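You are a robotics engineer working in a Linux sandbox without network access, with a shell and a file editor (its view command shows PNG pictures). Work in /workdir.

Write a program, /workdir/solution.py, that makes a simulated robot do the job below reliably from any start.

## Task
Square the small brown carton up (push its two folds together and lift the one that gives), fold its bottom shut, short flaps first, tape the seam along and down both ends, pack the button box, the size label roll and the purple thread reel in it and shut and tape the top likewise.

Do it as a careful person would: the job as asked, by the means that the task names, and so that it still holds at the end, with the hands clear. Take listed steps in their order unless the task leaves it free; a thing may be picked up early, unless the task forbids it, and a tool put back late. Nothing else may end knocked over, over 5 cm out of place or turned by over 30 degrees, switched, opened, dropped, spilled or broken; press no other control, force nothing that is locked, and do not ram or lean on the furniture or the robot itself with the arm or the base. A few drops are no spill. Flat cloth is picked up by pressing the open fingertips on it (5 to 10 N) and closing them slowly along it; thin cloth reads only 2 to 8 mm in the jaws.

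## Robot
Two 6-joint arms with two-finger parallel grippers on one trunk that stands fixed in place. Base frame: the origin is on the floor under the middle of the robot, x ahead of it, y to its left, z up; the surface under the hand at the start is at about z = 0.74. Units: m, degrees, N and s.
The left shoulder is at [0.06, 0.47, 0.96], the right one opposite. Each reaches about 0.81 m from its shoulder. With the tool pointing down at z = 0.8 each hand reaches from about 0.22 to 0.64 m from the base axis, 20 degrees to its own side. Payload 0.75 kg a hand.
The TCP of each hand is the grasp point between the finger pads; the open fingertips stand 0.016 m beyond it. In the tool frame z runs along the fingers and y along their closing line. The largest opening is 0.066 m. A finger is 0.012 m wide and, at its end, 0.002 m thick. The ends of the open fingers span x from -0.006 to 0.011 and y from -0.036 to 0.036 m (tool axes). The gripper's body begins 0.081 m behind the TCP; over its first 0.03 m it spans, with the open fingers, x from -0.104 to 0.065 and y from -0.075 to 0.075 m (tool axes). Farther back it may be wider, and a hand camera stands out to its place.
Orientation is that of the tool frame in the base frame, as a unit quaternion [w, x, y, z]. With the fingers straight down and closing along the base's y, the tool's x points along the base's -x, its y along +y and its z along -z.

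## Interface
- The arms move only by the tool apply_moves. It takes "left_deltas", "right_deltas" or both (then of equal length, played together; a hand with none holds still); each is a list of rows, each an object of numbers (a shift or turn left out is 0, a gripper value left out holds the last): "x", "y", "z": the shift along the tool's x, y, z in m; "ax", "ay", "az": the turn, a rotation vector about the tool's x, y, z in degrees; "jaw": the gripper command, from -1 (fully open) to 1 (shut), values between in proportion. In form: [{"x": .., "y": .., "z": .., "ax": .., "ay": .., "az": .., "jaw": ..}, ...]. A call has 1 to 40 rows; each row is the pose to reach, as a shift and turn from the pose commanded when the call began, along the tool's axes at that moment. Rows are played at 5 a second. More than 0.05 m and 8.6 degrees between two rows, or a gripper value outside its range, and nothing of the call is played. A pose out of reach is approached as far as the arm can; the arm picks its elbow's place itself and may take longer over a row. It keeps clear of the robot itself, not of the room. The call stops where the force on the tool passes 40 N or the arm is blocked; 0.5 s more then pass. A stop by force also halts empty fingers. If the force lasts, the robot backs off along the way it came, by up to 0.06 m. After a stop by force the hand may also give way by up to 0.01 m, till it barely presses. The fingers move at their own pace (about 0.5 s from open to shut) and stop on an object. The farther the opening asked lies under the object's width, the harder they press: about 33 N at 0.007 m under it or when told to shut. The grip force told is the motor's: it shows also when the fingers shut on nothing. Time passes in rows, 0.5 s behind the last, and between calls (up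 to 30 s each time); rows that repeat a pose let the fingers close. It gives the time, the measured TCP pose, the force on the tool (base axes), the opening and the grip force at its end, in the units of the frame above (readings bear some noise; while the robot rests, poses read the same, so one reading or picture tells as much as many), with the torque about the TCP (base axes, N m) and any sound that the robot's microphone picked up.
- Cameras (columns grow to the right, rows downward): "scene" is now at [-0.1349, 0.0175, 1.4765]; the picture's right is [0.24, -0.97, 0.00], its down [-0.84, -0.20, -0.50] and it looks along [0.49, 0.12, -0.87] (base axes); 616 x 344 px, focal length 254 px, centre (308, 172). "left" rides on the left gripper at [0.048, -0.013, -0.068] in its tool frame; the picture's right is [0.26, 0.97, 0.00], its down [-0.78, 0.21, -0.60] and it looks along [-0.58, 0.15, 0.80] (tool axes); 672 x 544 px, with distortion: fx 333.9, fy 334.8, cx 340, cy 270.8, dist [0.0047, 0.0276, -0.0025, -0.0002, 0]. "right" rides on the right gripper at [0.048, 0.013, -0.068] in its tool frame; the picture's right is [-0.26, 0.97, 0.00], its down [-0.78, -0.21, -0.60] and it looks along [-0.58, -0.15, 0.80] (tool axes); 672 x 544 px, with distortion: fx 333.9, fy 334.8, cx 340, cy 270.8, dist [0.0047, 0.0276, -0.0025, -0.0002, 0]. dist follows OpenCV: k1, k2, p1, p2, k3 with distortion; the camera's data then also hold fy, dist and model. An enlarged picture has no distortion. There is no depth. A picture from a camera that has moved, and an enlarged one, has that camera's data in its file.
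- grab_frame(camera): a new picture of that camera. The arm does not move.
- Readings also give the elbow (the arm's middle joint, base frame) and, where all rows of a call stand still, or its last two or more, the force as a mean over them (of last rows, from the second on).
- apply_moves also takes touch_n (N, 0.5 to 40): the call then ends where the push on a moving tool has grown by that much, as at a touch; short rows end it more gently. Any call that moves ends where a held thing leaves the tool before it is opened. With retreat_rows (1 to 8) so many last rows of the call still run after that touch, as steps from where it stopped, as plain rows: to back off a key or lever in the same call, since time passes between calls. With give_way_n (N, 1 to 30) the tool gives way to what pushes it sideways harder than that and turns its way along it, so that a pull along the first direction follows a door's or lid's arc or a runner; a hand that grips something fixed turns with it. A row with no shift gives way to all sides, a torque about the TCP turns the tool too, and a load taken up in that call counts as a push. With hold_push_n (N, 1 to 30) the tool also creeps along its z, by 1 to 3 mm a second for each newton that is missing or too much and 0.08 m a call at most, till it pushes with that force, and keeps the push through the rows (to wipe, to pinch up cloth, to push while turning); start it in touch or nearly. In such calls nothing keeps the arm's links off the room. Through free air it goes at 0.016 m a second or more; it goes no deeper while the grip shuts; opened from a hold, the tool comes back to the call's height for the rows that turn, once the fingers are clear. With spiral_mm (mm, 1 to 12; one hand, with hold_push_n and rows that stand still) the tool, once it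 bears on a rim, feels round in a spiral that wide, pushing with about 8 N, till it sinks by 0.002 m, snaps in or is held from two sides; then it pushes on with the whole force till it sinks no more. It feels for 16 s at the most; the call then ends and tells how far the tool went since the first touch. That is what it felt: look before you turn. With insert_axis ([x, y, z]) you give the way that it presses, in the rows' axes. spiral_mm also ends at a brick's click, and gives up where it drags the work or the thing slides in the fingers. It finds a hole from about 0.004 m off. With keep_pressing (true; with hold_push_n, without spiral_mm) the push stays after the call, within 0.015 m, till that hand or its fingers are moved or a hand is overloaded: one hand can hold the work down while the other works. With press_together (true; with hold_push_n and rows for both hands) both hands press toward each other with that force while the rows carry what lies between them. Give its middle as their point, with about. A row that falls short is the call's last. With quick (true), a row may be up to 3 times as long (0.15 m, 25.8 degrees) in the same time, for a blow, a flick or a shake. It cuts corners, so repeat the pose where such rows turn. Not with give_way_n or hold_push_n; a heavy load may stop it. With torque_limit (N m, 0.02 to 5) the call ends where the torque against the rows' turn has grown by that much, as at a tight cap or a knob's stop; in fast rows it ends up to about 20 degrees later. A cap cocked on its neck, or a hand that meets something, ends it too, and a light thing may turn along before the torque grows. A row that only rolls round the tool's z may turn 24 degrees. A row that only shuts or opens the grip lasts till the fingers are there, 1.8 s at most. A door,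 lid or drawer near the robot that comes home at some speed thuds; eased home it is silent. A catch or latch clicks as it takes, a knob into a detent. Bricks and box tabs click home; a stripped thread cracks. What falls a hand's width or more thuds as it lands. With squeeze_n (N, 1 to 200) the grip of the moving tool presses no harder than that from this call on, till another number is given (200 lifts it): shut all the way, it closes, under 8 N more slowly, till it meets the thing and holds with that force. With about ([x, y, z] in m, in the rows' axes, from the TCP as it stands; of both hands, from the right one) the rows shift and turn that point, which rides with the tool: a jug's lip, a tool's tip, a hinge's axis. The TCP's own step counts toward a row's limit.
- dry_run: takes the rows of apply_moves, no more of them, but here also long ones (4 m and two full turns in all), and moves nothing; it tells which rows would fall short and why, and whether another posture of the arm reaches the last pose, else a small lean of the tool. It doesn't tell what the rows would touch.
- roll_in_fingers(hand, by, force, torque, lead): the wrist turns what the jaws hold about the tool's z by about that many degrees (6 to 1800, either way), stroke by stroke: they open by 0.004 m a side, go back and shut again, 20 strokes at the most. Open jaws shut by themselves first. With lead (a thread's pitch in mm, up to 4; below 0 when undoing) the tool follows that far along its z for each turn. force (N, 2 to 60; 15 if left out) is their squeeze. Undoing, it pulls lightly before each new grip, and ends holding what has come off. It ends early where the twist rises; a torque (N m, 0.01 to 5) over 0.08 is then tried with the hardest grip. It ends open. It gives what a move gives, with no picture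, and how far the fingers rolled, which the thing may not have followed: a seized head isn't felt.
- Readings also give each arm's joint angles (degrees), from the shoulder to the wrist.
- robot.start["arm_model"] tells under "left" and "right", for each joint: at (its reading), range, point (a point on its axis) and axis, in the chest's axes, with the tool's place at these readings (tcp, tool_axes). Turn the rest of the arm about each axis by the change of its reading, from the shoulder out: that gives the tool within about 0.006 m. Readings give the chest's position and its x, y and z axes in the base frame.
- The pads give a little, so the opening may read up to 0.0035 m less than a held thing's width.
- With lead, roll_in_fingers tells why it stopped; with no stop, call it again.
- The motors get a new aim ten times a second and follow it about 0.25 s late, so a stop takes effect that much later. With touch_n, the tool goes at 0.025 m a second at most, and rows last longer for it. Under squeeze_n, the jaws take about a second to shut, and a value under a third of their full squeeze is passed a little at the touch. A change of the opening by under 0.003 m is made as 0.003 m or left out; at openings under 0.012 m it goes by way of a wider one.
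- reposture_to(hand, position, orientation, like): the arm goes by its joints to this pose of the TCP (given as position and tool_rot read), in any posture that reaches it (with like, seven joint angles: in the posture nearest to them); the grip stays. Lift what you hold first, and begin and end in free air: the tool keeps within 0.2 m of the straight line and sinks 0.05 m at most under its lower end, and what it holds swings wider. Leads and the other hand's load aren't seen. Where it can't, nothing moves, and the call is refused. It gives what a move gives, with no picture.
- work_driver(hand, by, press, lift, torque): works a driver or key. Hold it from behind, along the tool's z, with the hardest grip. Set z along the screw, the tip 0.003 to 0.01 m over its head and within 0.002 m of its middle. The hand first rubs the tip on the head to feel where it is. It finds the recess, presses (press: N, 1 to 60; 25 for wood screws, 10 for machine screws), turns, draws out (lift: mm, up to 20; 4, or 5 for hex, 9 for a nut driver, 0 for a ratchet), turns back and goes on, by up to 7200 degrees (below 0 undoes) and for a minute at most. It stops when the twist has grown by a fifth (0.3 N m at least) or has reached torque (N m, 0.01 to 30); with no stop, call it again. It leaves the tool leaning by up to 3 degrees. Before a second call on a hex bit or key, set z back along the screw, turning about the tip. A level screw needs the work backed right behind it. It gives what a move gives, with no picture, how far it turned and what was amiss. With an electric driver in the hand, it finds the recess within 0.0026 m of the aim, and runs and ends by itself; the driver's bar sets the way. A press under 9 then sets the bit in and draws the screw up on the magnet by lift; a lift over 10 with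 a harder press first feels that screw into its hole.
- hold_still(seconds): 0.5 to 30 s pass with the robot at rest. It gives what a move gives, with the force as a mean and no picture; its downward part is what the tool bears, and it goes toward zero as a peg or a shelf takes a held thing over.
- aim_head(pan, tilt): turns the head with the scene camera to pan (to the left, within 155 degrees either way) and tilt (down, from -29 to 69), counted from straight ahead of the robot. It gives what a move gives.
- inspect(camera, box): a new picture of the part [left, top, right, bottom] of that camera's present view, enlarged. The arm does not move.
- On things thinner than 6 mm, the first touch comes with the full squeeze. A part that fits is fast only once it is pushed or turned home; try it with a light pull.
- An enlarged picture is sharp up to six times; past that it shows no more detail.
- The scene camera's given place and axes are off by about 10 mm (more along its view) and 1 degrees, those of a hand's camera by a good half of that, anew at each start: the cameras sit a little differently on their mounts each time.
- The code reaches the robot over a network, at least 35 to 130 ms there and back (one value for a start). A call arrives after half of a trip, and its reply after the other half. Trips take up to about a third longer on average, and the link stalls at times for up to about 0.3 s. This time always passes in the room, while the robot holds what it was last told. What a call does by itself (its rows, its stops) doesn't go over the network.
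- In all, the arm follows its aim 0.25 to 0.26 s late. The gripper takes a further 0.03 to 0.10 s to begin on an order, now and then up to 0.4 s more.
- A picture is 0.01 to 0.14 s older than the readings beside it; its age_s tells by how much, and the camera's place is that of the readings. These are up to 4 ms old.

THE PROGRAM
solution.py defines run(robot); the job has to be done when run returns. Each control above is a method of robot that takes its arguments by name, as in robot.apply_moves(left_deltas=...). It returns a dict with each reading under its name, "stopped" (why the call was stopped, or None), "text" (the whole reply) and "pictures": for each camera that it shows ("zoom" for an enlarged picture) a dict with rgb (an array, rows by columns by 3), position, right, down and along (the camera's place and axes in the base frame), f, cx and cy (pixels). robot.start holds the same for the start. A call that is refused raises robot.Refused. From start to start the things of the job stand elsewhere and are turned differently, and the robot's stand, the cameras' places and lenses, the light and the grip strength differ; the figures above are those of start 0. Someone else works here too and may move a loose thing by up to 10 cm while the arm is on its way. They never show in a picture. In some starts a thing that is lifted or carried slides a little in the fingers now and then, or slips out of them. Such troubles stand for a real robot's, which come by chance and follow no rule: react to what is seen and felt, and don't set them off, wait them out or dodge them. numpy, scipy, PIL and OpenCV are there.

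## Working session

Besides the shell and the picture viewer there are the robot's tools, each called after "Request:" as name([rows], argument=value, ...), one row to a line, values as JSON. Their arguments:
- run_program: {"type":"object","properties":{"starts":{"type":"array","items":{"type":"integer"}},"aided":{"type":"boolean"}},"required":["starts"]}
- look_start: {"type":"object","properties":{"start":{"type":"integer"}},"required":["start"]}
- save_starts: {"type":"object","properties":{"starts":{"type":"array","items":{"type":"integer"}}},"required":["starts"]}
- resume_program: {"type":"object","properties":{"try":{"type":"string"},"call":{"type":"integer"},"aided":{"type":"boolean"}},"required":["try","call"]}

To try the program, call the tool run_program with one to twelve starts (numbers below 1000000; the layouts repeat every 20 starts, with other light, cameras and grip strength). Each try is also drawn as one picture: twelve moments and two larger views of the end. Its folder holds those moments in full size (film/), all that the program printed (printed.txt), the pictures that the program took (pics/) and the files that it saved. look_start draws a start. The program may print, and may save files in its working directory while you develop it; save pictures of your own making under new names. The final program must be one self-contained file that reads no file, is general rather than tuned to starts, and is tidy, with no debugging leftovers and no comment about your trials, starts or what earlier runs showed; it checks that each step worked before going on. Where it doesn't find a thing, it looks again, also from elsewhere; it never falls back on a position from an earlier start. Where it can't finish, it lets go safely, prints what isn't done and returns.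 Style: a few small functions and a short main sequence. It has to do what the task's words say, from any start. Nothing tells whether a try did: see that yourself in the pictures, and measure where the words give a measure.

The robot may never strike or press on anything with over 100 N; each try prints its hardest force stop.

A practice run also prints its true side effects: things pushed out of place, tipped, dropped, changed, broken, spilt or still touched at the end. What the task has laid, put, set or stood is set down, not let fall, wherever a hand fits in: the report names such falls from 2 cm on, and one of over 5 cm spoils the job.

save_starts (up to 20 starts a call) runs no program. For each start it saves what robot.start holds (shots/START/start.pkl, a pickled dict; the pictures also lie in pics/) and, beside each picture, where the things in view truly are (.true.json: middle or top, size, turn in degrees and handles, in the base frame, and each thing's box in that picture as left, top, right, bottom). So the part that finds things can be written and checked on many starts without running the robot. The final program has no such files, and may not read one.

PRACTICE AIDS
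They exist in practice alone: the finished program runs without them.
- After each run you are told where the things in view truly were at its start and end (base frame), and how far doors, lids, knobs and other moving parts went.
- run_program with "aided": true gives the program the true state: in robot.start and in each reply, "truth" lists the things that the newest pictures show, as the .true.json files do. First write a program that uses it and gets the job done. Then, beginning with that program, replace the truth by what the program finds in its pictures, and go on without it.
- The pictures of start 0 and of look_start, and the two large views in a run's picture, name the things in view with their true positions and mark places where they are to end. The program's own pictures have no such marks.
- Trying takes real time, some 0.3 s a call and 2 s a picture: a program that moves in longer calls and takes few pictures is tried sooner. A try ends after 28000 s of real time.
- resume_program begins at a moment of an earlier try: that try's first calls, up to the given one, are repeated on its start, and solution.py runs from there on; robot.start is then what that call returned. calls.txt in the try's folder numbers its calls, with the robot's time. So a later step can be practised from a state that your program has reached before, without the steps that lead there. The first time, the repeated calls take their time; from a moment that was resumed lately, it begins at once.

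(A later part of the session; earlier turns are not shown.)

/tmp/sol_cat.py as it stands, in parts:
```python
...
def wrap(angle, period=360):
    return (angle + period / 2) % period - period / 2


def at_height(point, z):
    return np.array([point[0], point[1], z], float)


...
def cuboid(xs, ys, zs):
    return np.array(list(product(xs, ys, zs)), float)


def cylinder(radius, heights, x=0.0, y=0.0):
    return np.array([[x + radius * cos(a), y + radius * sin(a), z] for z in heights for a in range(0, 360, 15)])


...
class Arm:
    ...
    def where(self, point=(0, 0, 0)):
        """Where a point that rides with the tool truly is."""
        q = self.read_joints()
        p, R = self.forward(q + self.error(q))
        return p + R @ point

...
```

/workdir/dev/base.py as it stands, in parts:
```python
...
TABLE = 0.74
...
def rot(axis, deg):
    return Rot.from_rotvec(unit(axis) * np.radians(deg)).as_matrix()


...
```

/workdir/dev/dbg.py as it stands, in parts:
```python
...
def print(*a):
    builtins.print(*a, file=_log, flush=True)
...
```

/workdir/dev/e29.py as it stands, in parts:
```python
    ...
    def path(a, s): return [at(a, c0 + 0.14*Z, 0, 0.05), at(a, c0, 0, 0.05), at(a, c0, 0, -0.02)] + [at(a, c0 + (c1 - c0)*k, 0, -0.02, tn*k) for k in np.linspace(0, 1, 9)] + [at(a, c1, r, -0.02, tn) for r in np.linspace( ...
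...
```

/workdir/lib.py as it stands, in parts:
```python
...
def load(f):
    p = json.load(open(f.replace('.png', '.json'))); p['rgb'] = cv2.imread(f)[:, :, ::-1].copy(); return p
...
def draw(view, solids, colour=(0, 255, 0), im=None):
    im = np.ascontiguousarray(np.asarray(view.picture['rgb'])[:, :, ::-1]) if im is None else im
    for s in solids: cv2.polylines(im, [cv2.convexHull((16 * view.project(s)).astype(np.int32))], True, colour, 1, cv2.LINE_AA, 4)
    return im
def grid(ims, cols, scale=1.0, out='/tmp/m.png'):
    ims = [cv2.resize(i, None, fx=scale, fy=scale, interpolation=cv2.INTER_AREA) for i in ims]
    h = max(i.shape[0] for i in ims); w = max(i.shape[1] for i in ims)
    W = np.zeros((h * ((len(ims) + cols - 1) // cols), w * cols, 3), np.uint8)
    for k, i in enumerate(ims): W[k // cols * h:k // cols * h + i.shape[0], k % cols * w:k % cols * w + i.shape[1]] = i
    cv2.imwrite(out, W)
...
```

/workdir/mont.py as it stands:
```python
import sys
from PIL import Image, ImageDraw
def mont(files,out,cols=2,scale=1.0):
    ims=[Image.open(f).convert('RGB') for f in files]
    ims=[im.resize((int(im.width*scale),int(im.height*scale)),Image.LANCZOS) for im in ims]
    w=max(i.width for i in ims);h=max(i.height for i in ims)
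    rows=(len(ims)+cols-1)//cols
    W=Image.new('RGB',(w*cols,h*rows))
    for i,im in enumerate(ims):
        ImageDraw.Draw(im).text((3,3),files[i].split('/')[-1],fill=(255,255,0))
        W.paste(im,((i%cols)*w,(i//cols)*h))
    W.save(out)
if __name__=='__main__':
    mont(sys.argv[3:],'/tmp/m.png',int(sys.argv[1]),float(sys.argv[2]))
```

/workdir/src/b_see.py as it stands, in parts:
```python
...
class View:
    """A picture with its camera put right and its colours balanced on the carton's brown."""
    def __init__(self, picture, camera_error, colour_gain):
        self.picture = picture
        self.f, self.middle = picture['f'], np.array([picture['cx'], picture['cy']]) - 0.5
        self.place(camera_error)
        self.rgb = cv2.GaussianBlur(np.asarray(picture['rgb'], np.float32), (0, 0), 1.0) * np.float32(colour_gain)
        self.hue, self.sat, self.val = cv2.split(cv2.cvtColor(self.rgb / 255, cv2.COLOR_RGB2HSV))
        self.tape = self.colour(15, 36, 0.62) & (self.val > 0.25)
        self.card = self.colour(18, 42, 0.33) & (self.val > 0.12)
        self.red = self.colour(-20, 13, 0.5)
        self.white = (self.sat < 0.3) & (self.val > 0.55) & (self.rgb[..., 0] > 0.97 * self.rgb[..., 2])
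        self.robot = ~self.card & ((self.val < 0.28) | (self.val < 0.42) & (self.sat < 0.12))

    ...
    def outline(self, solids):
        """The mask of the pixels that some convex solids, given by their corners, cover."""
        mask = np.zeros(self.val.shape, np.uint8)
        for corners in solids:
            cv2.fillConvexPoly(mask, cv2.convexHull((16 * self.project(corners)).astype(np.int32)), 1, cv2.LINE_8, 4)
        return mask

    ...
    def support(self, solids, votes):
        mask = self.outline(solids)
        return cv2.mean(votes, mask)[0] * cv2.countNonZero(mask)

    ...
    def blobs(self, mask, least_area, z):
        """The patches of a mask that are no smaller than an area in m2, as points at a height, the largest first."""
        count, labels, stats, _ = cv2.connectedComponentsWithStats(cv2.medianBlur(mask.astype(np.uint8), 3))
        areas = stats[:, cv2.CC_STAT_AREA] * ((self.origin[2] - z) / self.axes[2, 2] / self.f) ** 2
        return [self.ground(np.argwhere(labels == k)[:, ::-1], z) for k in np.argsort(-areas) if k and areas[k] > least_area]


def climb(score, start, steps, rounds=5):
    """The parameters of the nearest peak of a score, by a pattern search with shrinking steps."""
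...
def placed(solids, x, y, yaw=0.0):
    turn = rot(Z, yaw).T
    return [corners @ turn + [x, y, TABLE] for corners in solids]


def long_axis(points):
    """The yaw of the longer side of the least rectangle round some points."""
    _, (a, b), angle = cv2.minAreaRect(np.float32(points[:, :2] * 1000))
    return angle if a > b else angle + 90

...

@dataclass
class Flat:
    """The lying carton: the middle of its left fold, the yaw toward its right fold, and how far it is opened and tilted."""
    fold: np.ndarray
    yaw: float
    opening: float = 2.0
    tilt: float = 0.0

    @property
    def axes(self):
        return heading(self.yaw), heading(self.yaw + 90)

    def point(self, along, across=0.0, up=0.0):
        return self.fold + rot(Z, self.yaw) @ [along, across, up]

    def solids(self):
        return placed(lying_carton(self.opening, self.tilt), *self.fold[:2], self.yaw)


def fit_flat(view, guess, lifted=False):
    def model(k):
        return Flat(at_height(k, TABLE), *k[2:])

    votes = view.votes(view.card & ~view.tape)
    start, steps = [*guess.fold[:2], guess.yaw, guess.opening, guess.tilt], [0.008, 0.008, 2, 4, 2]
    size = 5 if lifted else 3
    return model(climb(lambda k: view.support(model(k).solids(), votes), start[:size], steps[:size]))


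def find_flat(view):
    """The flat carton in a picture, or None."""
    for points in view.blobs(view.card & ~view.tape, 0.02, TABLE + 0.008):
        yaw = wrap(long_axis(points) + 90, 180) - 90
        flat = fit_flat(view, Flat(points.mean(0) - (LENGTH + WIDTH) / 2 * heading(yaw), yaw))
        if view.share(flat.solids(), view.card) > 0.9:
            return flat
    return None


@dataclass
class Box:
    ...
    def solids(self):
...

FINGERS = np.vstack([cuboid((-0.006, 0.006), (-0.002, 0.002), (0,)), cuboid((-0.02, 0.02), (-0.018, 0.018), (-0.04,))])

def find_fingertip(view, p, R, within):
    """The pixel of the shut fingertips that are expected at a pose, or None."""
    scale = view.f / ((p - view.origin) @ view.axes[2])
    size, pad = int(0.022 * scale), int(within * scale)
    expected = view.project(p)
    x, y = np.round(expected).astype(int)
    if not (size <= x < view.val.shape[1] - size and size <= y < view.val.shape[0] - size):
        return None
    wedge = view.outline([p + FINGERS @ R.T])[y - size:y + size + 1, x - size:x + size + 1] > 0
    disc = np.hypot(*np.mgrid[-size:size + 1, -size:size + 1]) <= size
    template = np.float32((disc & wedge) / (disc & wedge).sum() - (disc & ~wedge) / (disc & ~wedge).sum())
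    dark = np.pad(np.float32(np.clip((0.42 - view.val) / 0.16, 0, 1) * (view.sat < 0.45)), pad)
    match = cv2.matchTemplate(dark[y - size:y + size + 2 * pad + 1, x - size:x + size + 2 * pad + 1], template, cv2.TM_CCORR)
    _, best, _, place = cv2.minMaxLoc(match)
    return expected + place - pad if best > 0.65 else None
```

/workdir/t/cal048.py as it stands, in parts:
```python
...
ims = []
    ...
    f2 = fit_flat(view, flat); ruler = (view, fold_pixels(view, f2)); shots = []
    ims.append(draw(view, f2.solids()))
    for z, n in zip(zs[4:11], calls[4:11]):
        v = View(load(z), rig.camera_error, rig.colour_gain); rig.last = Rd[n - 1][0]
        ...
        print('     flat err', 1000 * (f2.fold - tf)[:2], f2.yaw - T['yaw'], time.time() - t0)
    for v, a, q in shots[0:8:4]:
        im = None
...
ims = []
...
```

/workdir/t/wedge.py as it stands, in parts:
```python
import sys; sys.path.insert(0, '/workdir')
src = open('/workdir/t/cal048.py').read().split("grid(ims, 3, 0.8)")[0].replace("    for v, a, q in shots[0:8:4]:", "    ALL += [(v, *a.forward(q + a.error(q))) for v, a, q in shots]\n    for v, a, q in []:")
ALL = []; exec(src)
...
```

```bash
cd /workdir && python3 - <<'E'
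import re
s = open('src/b_see.py').read()
s = s.replace("FINGERS = np.vstack([cuboid((-0.006, 0.006), (-0.002, 0.002), (0,)), cuboid((-0.02, 0.02), (-0.018, 0.018), (-0.04,))])",
 "FINGERS = np.vstack([cuboid((-0.004, 0.004), (-0.001, 0.001), (0,)), cuboid((-0.021, 0.021), (-0.014, 0.014), (-0.04,))])")
s = s.replace("""    template = np.float32((disc & wedge) / (disc & wedge).sum() - (disc & ~wedge) / (disc & ~wedge).sum())
    dark = np.pad(np.float32(np.clip((0.42 - view.val) / 0.16, 0, 1) * (view.sat < 0.45)), pad)
""", """    template = np.float32(disc * np.where(wedge, 1, -1) / disc.sum())
    dark = np.pad(np.float32(2 * np.clip((0.42 - view.val) / 0.16, 0, 1) * (view.sat < 0.45) - 1), pad)
""").replace("if best > 0.65 else None", "if best > 0.75 else None")
open('src/b_see.py', 'w').write(s)
E
python3 t/cal048.py | grep -A1 cam | awk 'NR%5==3||NR%5==4||1' | cut -c1-170; python3 mont.py 3 0.8 runs/048_start{3,12,0}/pics/004_zoom.png runs/048_start{3,12,0}/pics/006_zoom.png runs/048_start{3,12,0}/pics/007_zoom.png
```

```text
   6 6 cam [-1.8722  7.2782 -2.0374] [ 0.2641 -0.7781  0.4914] L [-0.3406 -0.134   0.5501 -0.5089  0.2415  0.    ] R [-0.5941 -0.0167  0.5845  0.7718 -0.8829  0.    ]
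     flat err [1.3045 1.8952] 0.3133544921875 0.9231679439544678
   6 6 cam [-4.0772  7.1833 -2.3456] [ 0.2884 -0.7888  0.4931] L [-0.3037 -0.1076  0.6406 -0.6662  0.4801  0.    ] R [-0.4937  0.0082  0.7639  0.8519 -0.8577  0.    ]
     flat err [-0.1955  2.3952] 0.0633544921875 1.5508100986480713
--
   6 6 cam [14.8224 -2.1343 -9.6635] [-0.4705  0.2528 -0.1577] L [ 1.0689  0.1434  0.3365 -1.1164 -1.0712  0.    ] R [ 0.0689 -0.2571  0.4674 -2.2846 -0.4924  0.    ]
     flat err [ 9.6164 -2.8717] -1.0495147705078125 1.4478163719177246
   6 6 cam [  9.3907  -0.2184 -10.8521] [-0.6396  0.2312  0.2598] L [ 1.1512 -0.0964  0.5386 -3.8367 -0.5463  0.    ] R [ 0.6531 -0.0555  0.404  -2.5285 -0.3759  0.    ]
     flat err [1.6164 0.6283] -0.4245147705078125 2.178739547729492
--
   5 6 cam [ 10.5647   6.4375 -12.0123] [-0.6214 -0.3825  0.9554] L [ 1.202   0.14    0.3672 -3.4656 -1.3966  0.    ] R [ 0.764  -0.0748  0.5416 -1.489  -2.021   0.    ]
     flat err [4.4693 2.9275] 0.5440673828125 1.2491955757141113
   5 6 cam [12.1383  6.8879 -9.8473] [-0.4338 -0.3626  0.6692] L [ 1.1146  0.2835 -0.0554 -4.3032 -1.2698  0.    ] R [ 0.7223 -0.0878  0.3364 -1.8945 -2.087   0.    ]
     flat err [5.9693 2.9275] 0.1690673828125 1.9069178104400635
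--
   6 6 cam [ -0.0285  -0.3403 -19.854 ] [-0.4205  1.0161  0.0441] L [ 0.8827 -0.1652  0.8803 -2.4601  0.4683  0.    ] R [-0.7606 -0.2927  0.5373  1.453   1.9051  0.    ]
     flat err [-6.4431 -0.0111] -0.5902557373046875 1.6852436065673828
   6 6 cam [  0.5708  -1.2084 -17.8097] [-0.2992  1.1361  0.0007] L [ 0.8858 -0.1206  0.8818 -2.8582  0.3483  0.    ] R [-0.7909 -0.2595  0.4488  1.3345  1.9731  0.    ]
     flat err [-5.9431 -0.0111] -0.8402557373046875 2.469761848449707
--
   6 5 cam [ -2.065    0.4102 -15.0039] [-0.8275  0.2832  0.8504] L [-0.7949 -0.2342 -0.1446 -1.2791  1.6219  0.    ] R [ 0.114   0.146   0.5979  1.9693 -0.1429  0.    ]
     flat err [4.5179 5.3528] -0.0659942626953125 1.297454595565796
   6 6 cam [ -4.6417  -0.2295 -14.0296] [-0.5891  0.318   0.4281] L [-0.4605 -0.2345 -0.1642 -1.5372  1.6222  0.    ] R [ 0.3407  0.1051  0.1594 -0.7644 -0.4966  0.    ]
     flat err [2.0179 3.3528] -0.5659942626953125 1.964897871017456
```

View /tmp/m.png

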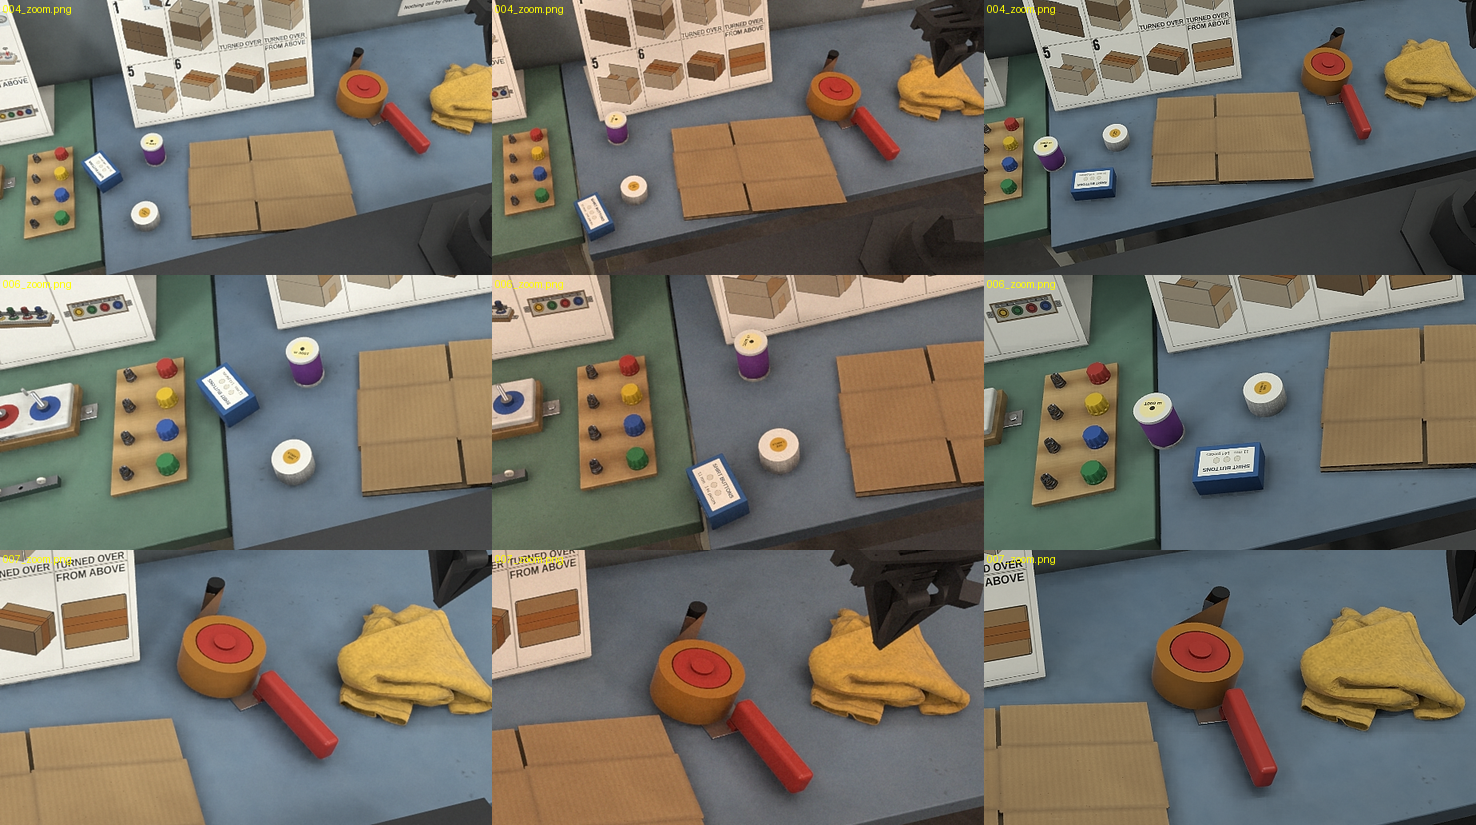

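```bash
cd /workdir && python3 - <<'E'
s = open('src/b_see.py').read()
s += '''

@dataclass
class Thing:
    """A loose thing: its parts, each with its colour and the colour that it covers, and where it was last seen."""
    name: str
    height: float
    width: float
    parts: list
    middle: np.ndarray = None
    yaw: float = 0.0

    def point(self, along=0.0, across=0.0, up=0.0):
        return self.middle + rot(Z, self.yaw) @ [along, across, up]


def reel():
    return Thing('the thread reel', 0.058, 0.044, [(cylinder(0.021, (0.003, 0.058)), 'purple', None),
                                                   (cylinder(0.022, (0.058,)), 'pale', 'purple')])


def label_roll():
    return Thing('the label roll', 0.03, 0.05, [(cylinder(0.0115, (0.03,)), 'amber', 'white'),
                                                (cylinder(0.025, (0, 0.03)), 'white', None)])


def button_box():
    return Thing('the button box', 0.032, 0.048, [(cuboid((-0.0375, 0.0375), (-0.024, 0.024), (0, 0.032)), 'blue', None),
                                                  (cuboid((-0.031, 0.031), (-0.018, 0.018), (0.032,)), 'white', 'blue')])


def tape_gun():
    return Thing('the tape gun', 0.047, 0.022, [(cuboid((-0.06, 0.07), (-0.011, 0.011), (0.011, 0.047)), 'red', None),
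                                                (cylinder(0.051, (0.005, 0.053), 0.128, 0.028), 'tape', None),
                                                (cylinder(0.033, (0.054,), 0.128, 0.028), 'red', 'tape')])


def find_thing(view, thing):
    """Notes where a picture shows the thing best; tells whether it shows it at all."""
    def score(k):
        return sum(view.support(placed([solid], *k), vote) for (solid, _, _), vote in zip(thing.parts, votes))

    def agreement(k):
        masks = [view.outline(placed([solid], *k)) > 0 for solid, _, _ in thing.parts]
        covered = sum((mask for mask, part in zip(masks, thing.parts) if part[2]), 0 * masks[0]) > 0
        shown = [mask if under else mask & ~covered for mask, (_, _, under) in zip(masks, thing.parts)]
        return min((mask & view.masks[part[1]]).sum() / max(1, mask.sum()) for mask, part in zip(shown, thing.parts))

    votes = [view.votes(view.masks[colour]) - (view.votes(view.masks[under]) if under else 0) for _, colour, under in thing.parts]
    first, colour, _ = thing.parts[0]
    fits = [climb(score, [*points.mean(0)[:2], wrap(long_axis(points), 180)], [0.005, 0.005, 4])
            for points in view.blobs(view.masks[colour], 1.2e-4, TABLE + first[:, 2].mean())[:12]]
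    best = max(fits, key=agreement, default=None)
    if best is None or agreement(best) < 0.45:
        return False
    thing.middle, thing.yaw = at_height(best, TABLE), best[2]
    return True


def leaflet_front(view):
    """The x of the foot of the leaflet that stands behind the work."""
    for points in view.blobs(view.white, 0.01, TABLE)[:1]:
        bands = np.round(points[:, 1] / 0.02)
        return float(np.percentile([points[bands == k, 0].min() for k in np.unique(bands)], 25))
    return None
'''
s = s.replace("""        self.red = self.colour(-20, 13, 0.5)
        self.white = (self.sat < 0.3) & (self.val > 0.55) & (self.rgb[..., 0] > 0.97 * self.rgb[..., 2])
""", """        self.white = (self.sat < 0.3) & (self.val > 0.5) & (self.rgb[..., 0] > 0.95 * self.rgb[..., 2])
        amber = self.colour(34, 62, 0.4) & (self.val > 0.4)
        self.masks = {'tape': self.tape, 'white': self.white, 'amber': amber, 'red': self.colour(-20, 13, 0.5),
                      'pale': self.white | self.colour(34, 70, 0.2), 'blue': self.colour(200, 240, 0.4),
                      'purple': self.colour(255, 325, 0.3)}
""").replace("self.robot = ~self.card & ((self.val < 0.28) | (self.val < 0.42) & (self.sat < 0.12))",
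 "self.robot = ~self.card & (self.sat < 0.45) & ((self.val < 0.28) | (self.val < 0.42) & (self.sat < 0.12))")
open('src/b_see.py', 'w').write(s)
E
cat > t/find048.py <<'E'
import sys; sys.path.insert(0, '/workdir')
src = open('/workdir/t/cal048.py').read().split("    for v, a, q in shots[0:8:4]:")[0].replace("    ims.append(draw(view, f2.solids()))\n", "").replace("        print(", "        (")
src += '''
    TT = Rd[8][1]; wide = View(load(zs[0]), rig.camera_error, rig.colour_gain); print('   leaflet', leaflet_front(wide), [(k, v.get('centre')) for k, v in TT.items() if 'leaf' in k or 'sheet' in k])
    for z in (0, 2, 3):
        v = View(load(zs[z]), rig.camera_error, rig.colour_gain); im = draw(v, [])
        for th, name in ((reel(), 'purple thread reel'), (label_roll(), 'size label roll'), (button_box(), 'button box'), (tape_gun(), 'red tape gun')):
            t0 = time.time(); ok = find_thing(v, th); t = TT[name]
            if ok:
                draw(v, placed([p[0] for p in th.parts], *th.middle[:2], th.yaw), im=im)
                print('   ', z, name, 1000 * (th.middle - (t['handles'][0] if 'gun' in name else t['centre']))[:2] - 1000 * (f2.fold - tf)[:2], round(wrap(th.yaw - t['yaw'], 180), 1) if name[0] in 'br' else '', round(time.time() - t0, 2))
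        ims.append(im)
grid(ims, 3, 0.8)
'''
exec(src)
E
python3 t/find048.py
```

```text
3 gain [1.0881 1.0529 1.0216] flat err [-14.1955 -13.6048] 0.3133544921875 0.06913590431213379
   leaflet 0.5428989652960204 []
    0 purple thread reel [-3.0021 -1.5537]  0.01
    0 size label roll [ 0.7209 -0.7897]  0.05
    0 button box [-0.1955 -1.9176] -2.5 0.02
    0 red tape gun [ 4.9591 -1.7149] 1.1 0.07
    2 purple thread reel [-2.3768 -1.6541]  0.02
    2 size label roll [ 0.8426 -0.7715]  0.1
    2 button box [ 0.6071 -1.1357] -0.7 0.05
    3 red tape gun [3.1865 3.0042] -1.6 0.05
7 gain [1.1333 1.1021 1.0766] flat err [6.6164 7.6283] -0.9245147705078125 0.07106423377990723
   leaflet 0.5927520714077575 []
    0 purple thread reel [-2.3288 -0.3625]  0.02
    0 size label roll [1.634  0.6167]  0.06
    0 button box [2.2041 0.994 ] -0.8 0.03Traceback (most recent call last):
  File "/workdir/t/find048.py", line 15, in <module>
    exec(src)
    ~~~~^^^^^
  File "<string>", line 33, in <module>
KeyError: 'red tape gun'
```

View /tmp/m.png

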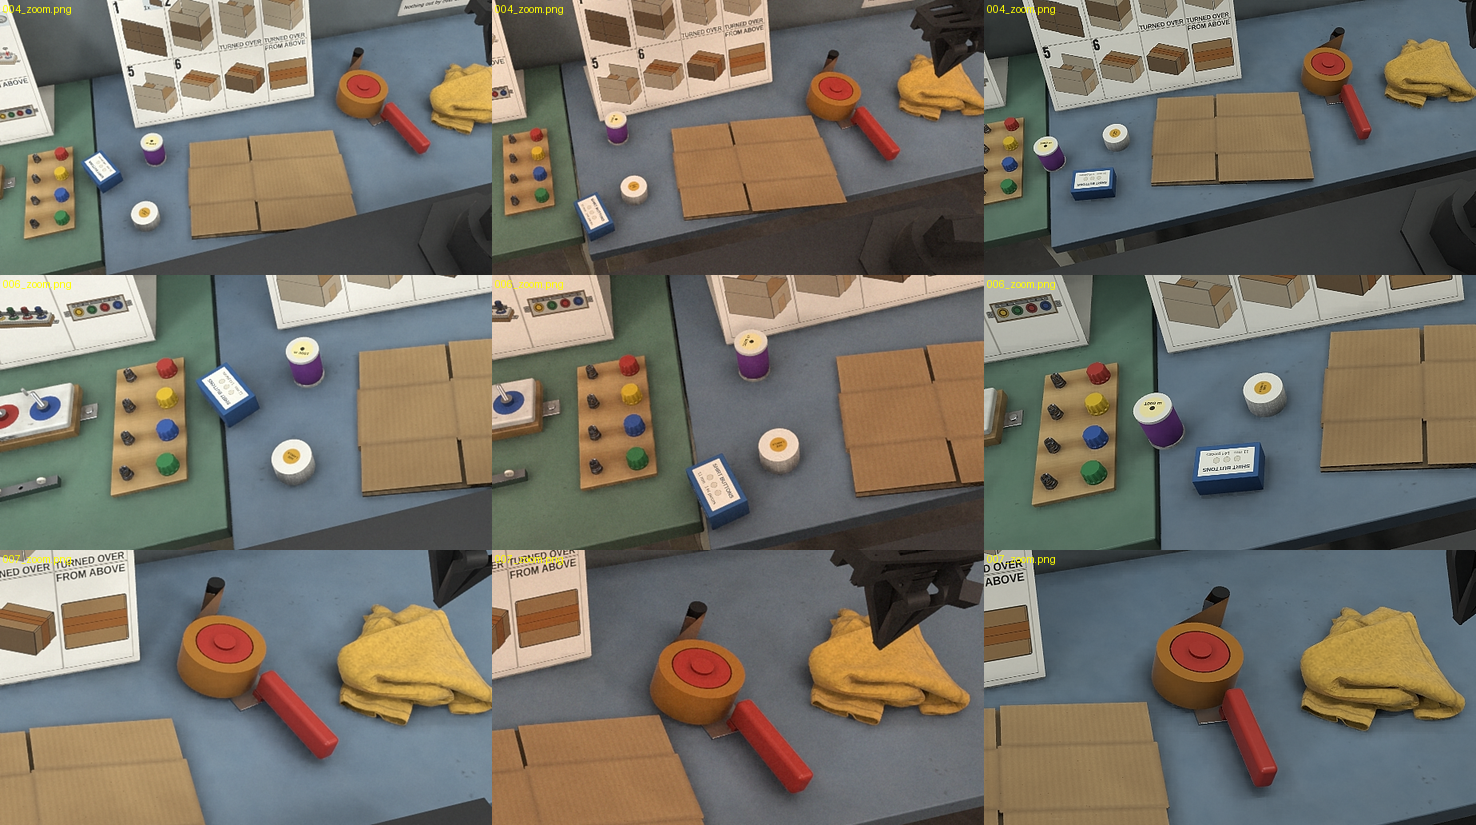

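```bash
cd /workdir && sed -i "s/t = TT\[name\]/t = TT.get(name, {'handles': [[0,0,0]], 'centre': [0,0,0], 'yaw': 0})/" t/find048.py && python3 t/find048.py | cut -c1-100
```

```text
3 gain [1.0881 1.0529 1.0216] flat err [-14.1955 -13.6048] 0.3133544921875 0.0714409351348877
   leaflet 0.5428989652960204 []
    0 purple thread reel [-3.0021 -1.5537]  0.02
    0 size label roll [ 0.7209 -0.7897]  0.05
    0 button box [-0.1955 -1.9176] -2.5 0.02
    0 red tape gun [ 4.9591 -1.7149] 1.1 0.07
    2 purple thread reel [-2.3768 -1.6541]  0.02
    2 size label roll [ 0.8426 -0.7715]  0.1
    2 button box [ 0.6071 -1.1357] -0.7 0.05
    3 red tape gun [3.1865 3.0042] -1.6 0.06
7 gain [1.1333 1.1021 1.0766] flat err [6.6164 7.6283] -0.9245147705078125 0.07939434051513672
   leaflet 0.5927520714077575 []
    0 purple thread reel [-2.3288 -0.3625]  0.02
    0 size label roll [1.634  0.6167]  0.07
    0 button box [2.2041 0.994 ] -0.8 0.03
    0 red tape gun [ 387.9009 -334.9254] 8.1 0.08
    2 purple thread reel [-3.0895 -1.3208]  0.02
    2 size label roll [1.7184 0.5039]  0.08
    2 button box [1.4743 0.5637] -0.1 0.06
    3 red tape gun [ 387.1955 -335.6971] 8.1 0.05
12 gain [1.0913 1.1922 1.2473] flat err [-9.0307 -6.5725] -1.3309326171875 0.07017254829406738
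   leaflet 0.5917058285491283 []
    0 purple thread reel [-1.3118  2.1967]  0.02
    0 size label roll [1.4907 1.7854]  0.07
    0 button box [ 1.1199 -0.1706] -1.8 0.03
    0 red tape gun [3.0524 2.2337] -1.1 0.07
    2 purple thread reel [-1.4537  1.1224]  0.02
    2 size label roll [0.8736 0.4792]  0.06
    2 button box [0.7235 0.4599] -0.2 0.05
    3 red tape gun [1.8085 4.4893] -2.5 0.06
0 gain [1.2675 1.2122 1.1846] flat err [29.0569 -3.0111] -0.8402557373046875 0.06488418579101562
   leaflet 0.5749501994895001 []
    0 purple thread reel [-1.3896  2.0054]  0.01
    0 size label roll [1.2255 0.9707]  0.1
    0 button box [0.5101 1.2642] 0.1 0.04
    0 red tape gun [ 1.3434 -0.4353] 0.3 0.12
    2 purple thread reel [-0.9737  0.9097]  0.02
    2 size label roll [0.3465 1.5317]  0.11
    2 button box [0.7791 2.3438] -0.7 0.04
    3 red tape gun [1.6999 2.1535] -0.8 0.08
17 gain [1.0369 1.0672 1.0827] flat err [26.5179  2.3528] -1.5659942626953125 0.08162522315979004
   leaflet 0.5986003528723809 []
    0 purple thread reel [-3.8973  0.1816]  0.02
    0 size label roll [1.4176 0.781 ]  0.06
    0 button box [ 0.7541 -0.7123] -1.8 0.04
    0 red tape gun [-1.2478  6.5854] -1.9 0.08
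    2 purple thread reel [-3.1703  0.032 ]  0.02
    2 size label roll [1.3271 0.3672]  0.1
    2 button box [-0.9333 -0.6315] 0.2 0.05
    3 red tape gun [-1.6993  7.8762] -3.2 0.06
```

View /tmp/m.png

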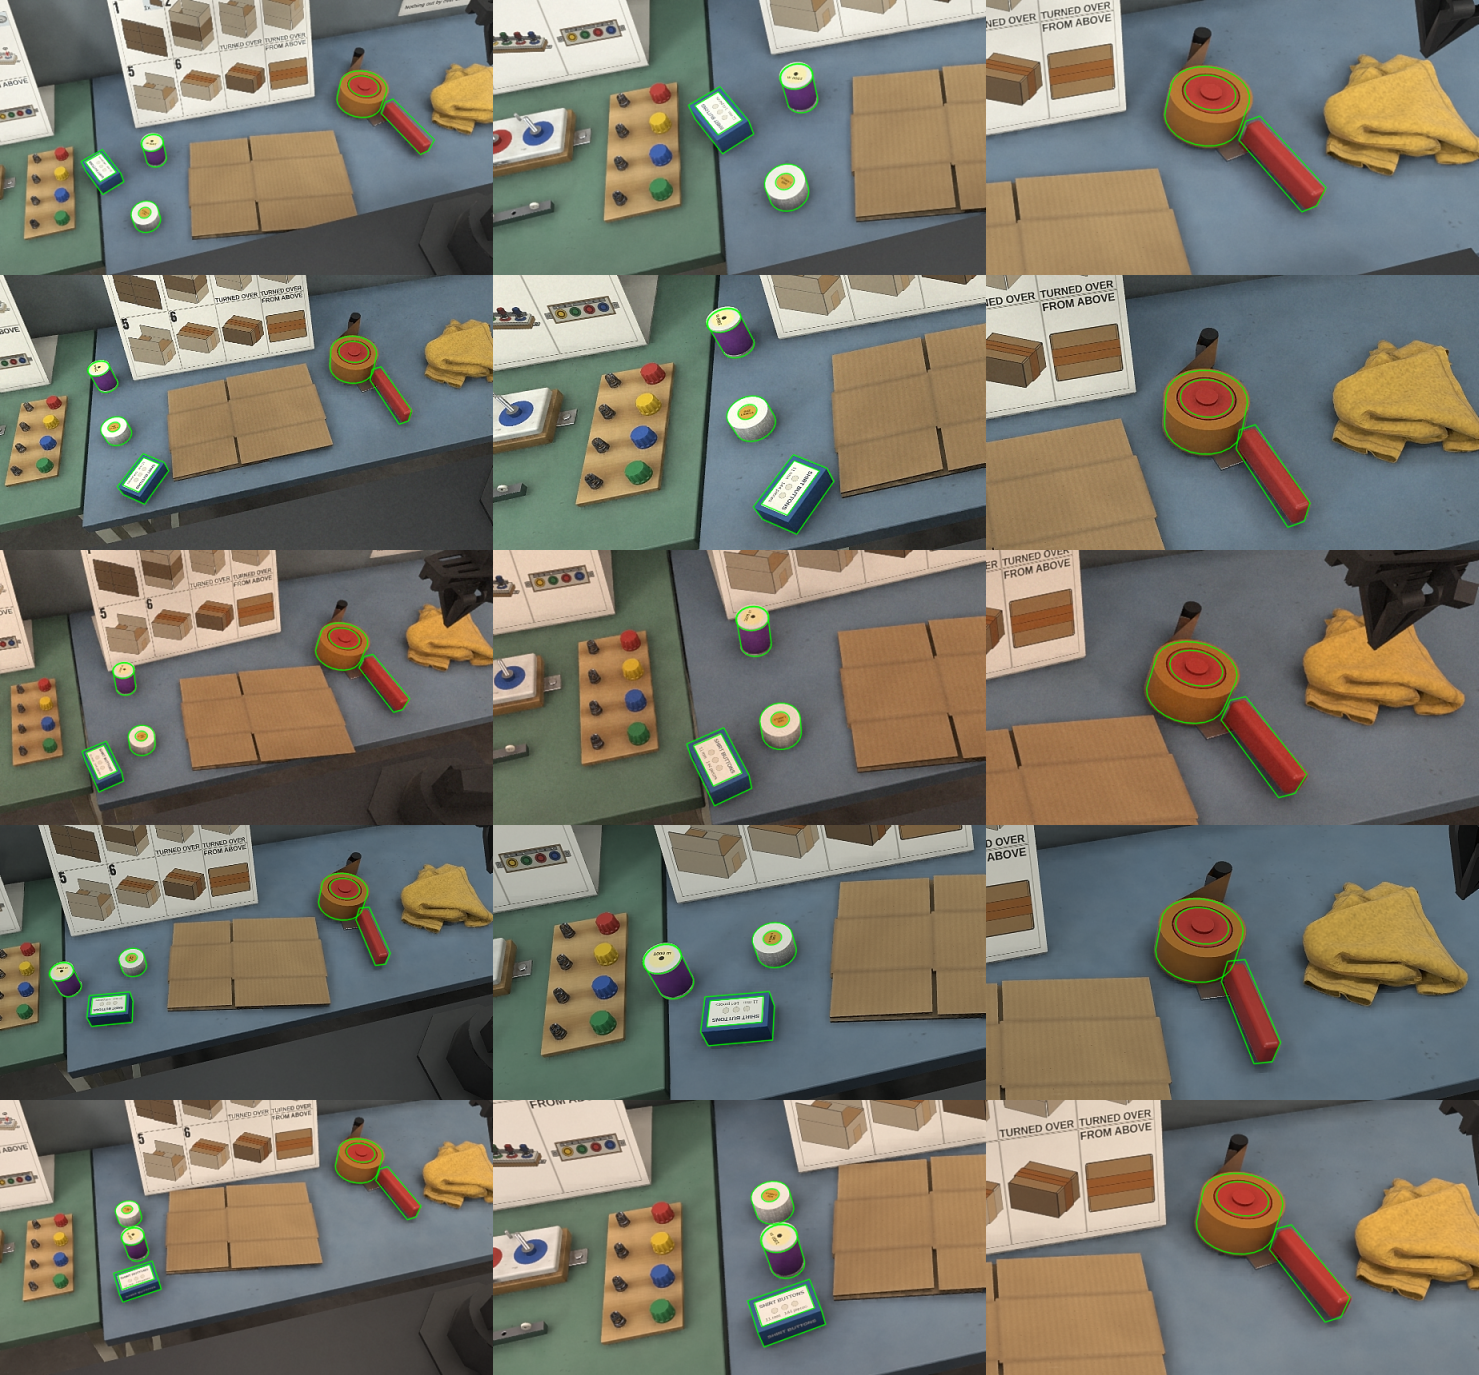

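```bash
cd /workdir && cat > t/gunfit.py <<'E'
import sys; sys.path.insert(0, '/workdir')
src = open('/workdir/t/cal048.py').read().split("    for v, a, q in shots[0:8:4]:")[0].replace("    ims.append(draw(view, f2.solids()))\n", "").replace("print(", "(")
src += '''
    ALL.append((View(load(zs[3]), rig.camera_error, rig.colour_gain), Rd[8][1].get('red tape gun'), (f2.fold - tf) * [1, 1, 0]))
'''
ALL = []; exec(src)
def parts(k): return [(cuboid((k[0], k[1]), (-k[2], k[2]), (0.029 - k[3], 0.029 + k[3])), 'red', None), (cylinder(k[4], (0.029 - k[5], 0.029 + k[5]), k[6], k[7]), 'tape', None), (cylinder(k[8], (0.029 + k[9],), k[6], k[7]), 'red', 'tape')]
k = np.array([-0.06, 0.07, 0.011, 0.018, 0.051, 0.024, 0.128, 0.028, 0.037, 0.025])
for it in range(3):
    G = []
    for v, t, e in ALL:
        g = tape_gun(); g.parts = parts(k); find_thing(v, g)
        votes = [v.votes(v.masks[c]) - (v.votes(v.masks[u]) if u else 0) for _, c, u in g.parts]; G.append((v, g, votes))
        if t: print(1000 * (g.middle - t['handles'][0] - e)[:2], g.yaw - t['yaw'])
    k = climb(lambda k: sum(v.support(placed([p[0]], *g.middle[:2], g.yaw), w) for v, g, votes in G for p, w in zip(parts(k), votes)), k, [0.001] * 10, 2); print(k)
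E
python3 t/gunfit.py
```

```text
[2.874  1.7542] -1.1001853942871094
[ 3.996  -0.1982] -0.22887420654296875
[0.4499 1.5285] -0.34760284423828125
[-1.0743  5.6887] -2.402069091796875
[-0.0595  0.067   0.008   0.015   0.0505  0.025   0.128   0.0275  0.036   0.0235]
[2.874  1.7542] -1.1001853942871094
[3.996  0.4268] -0.47887420654296875
[1.3874 0.9035] -0.09760284423828125
[0.1757 2.8762] -0.652069091796875
[-0.0595  0.067   0.008   0.015   0.0505  0.0255  0.128   0.027   0.036   0.0235]
[2.874  2.0667] -1.1001853942871094
[3.371  1.0518] -0.7288742065429688
[2.0124 0.9035] 0.15239715576171875
[0.1757 4.1262] -1.152069091796875
[-0.0595  0.067   0.008   0.015   0.0505  0.0255  0.128   0.027   0.036   0.0235]
```

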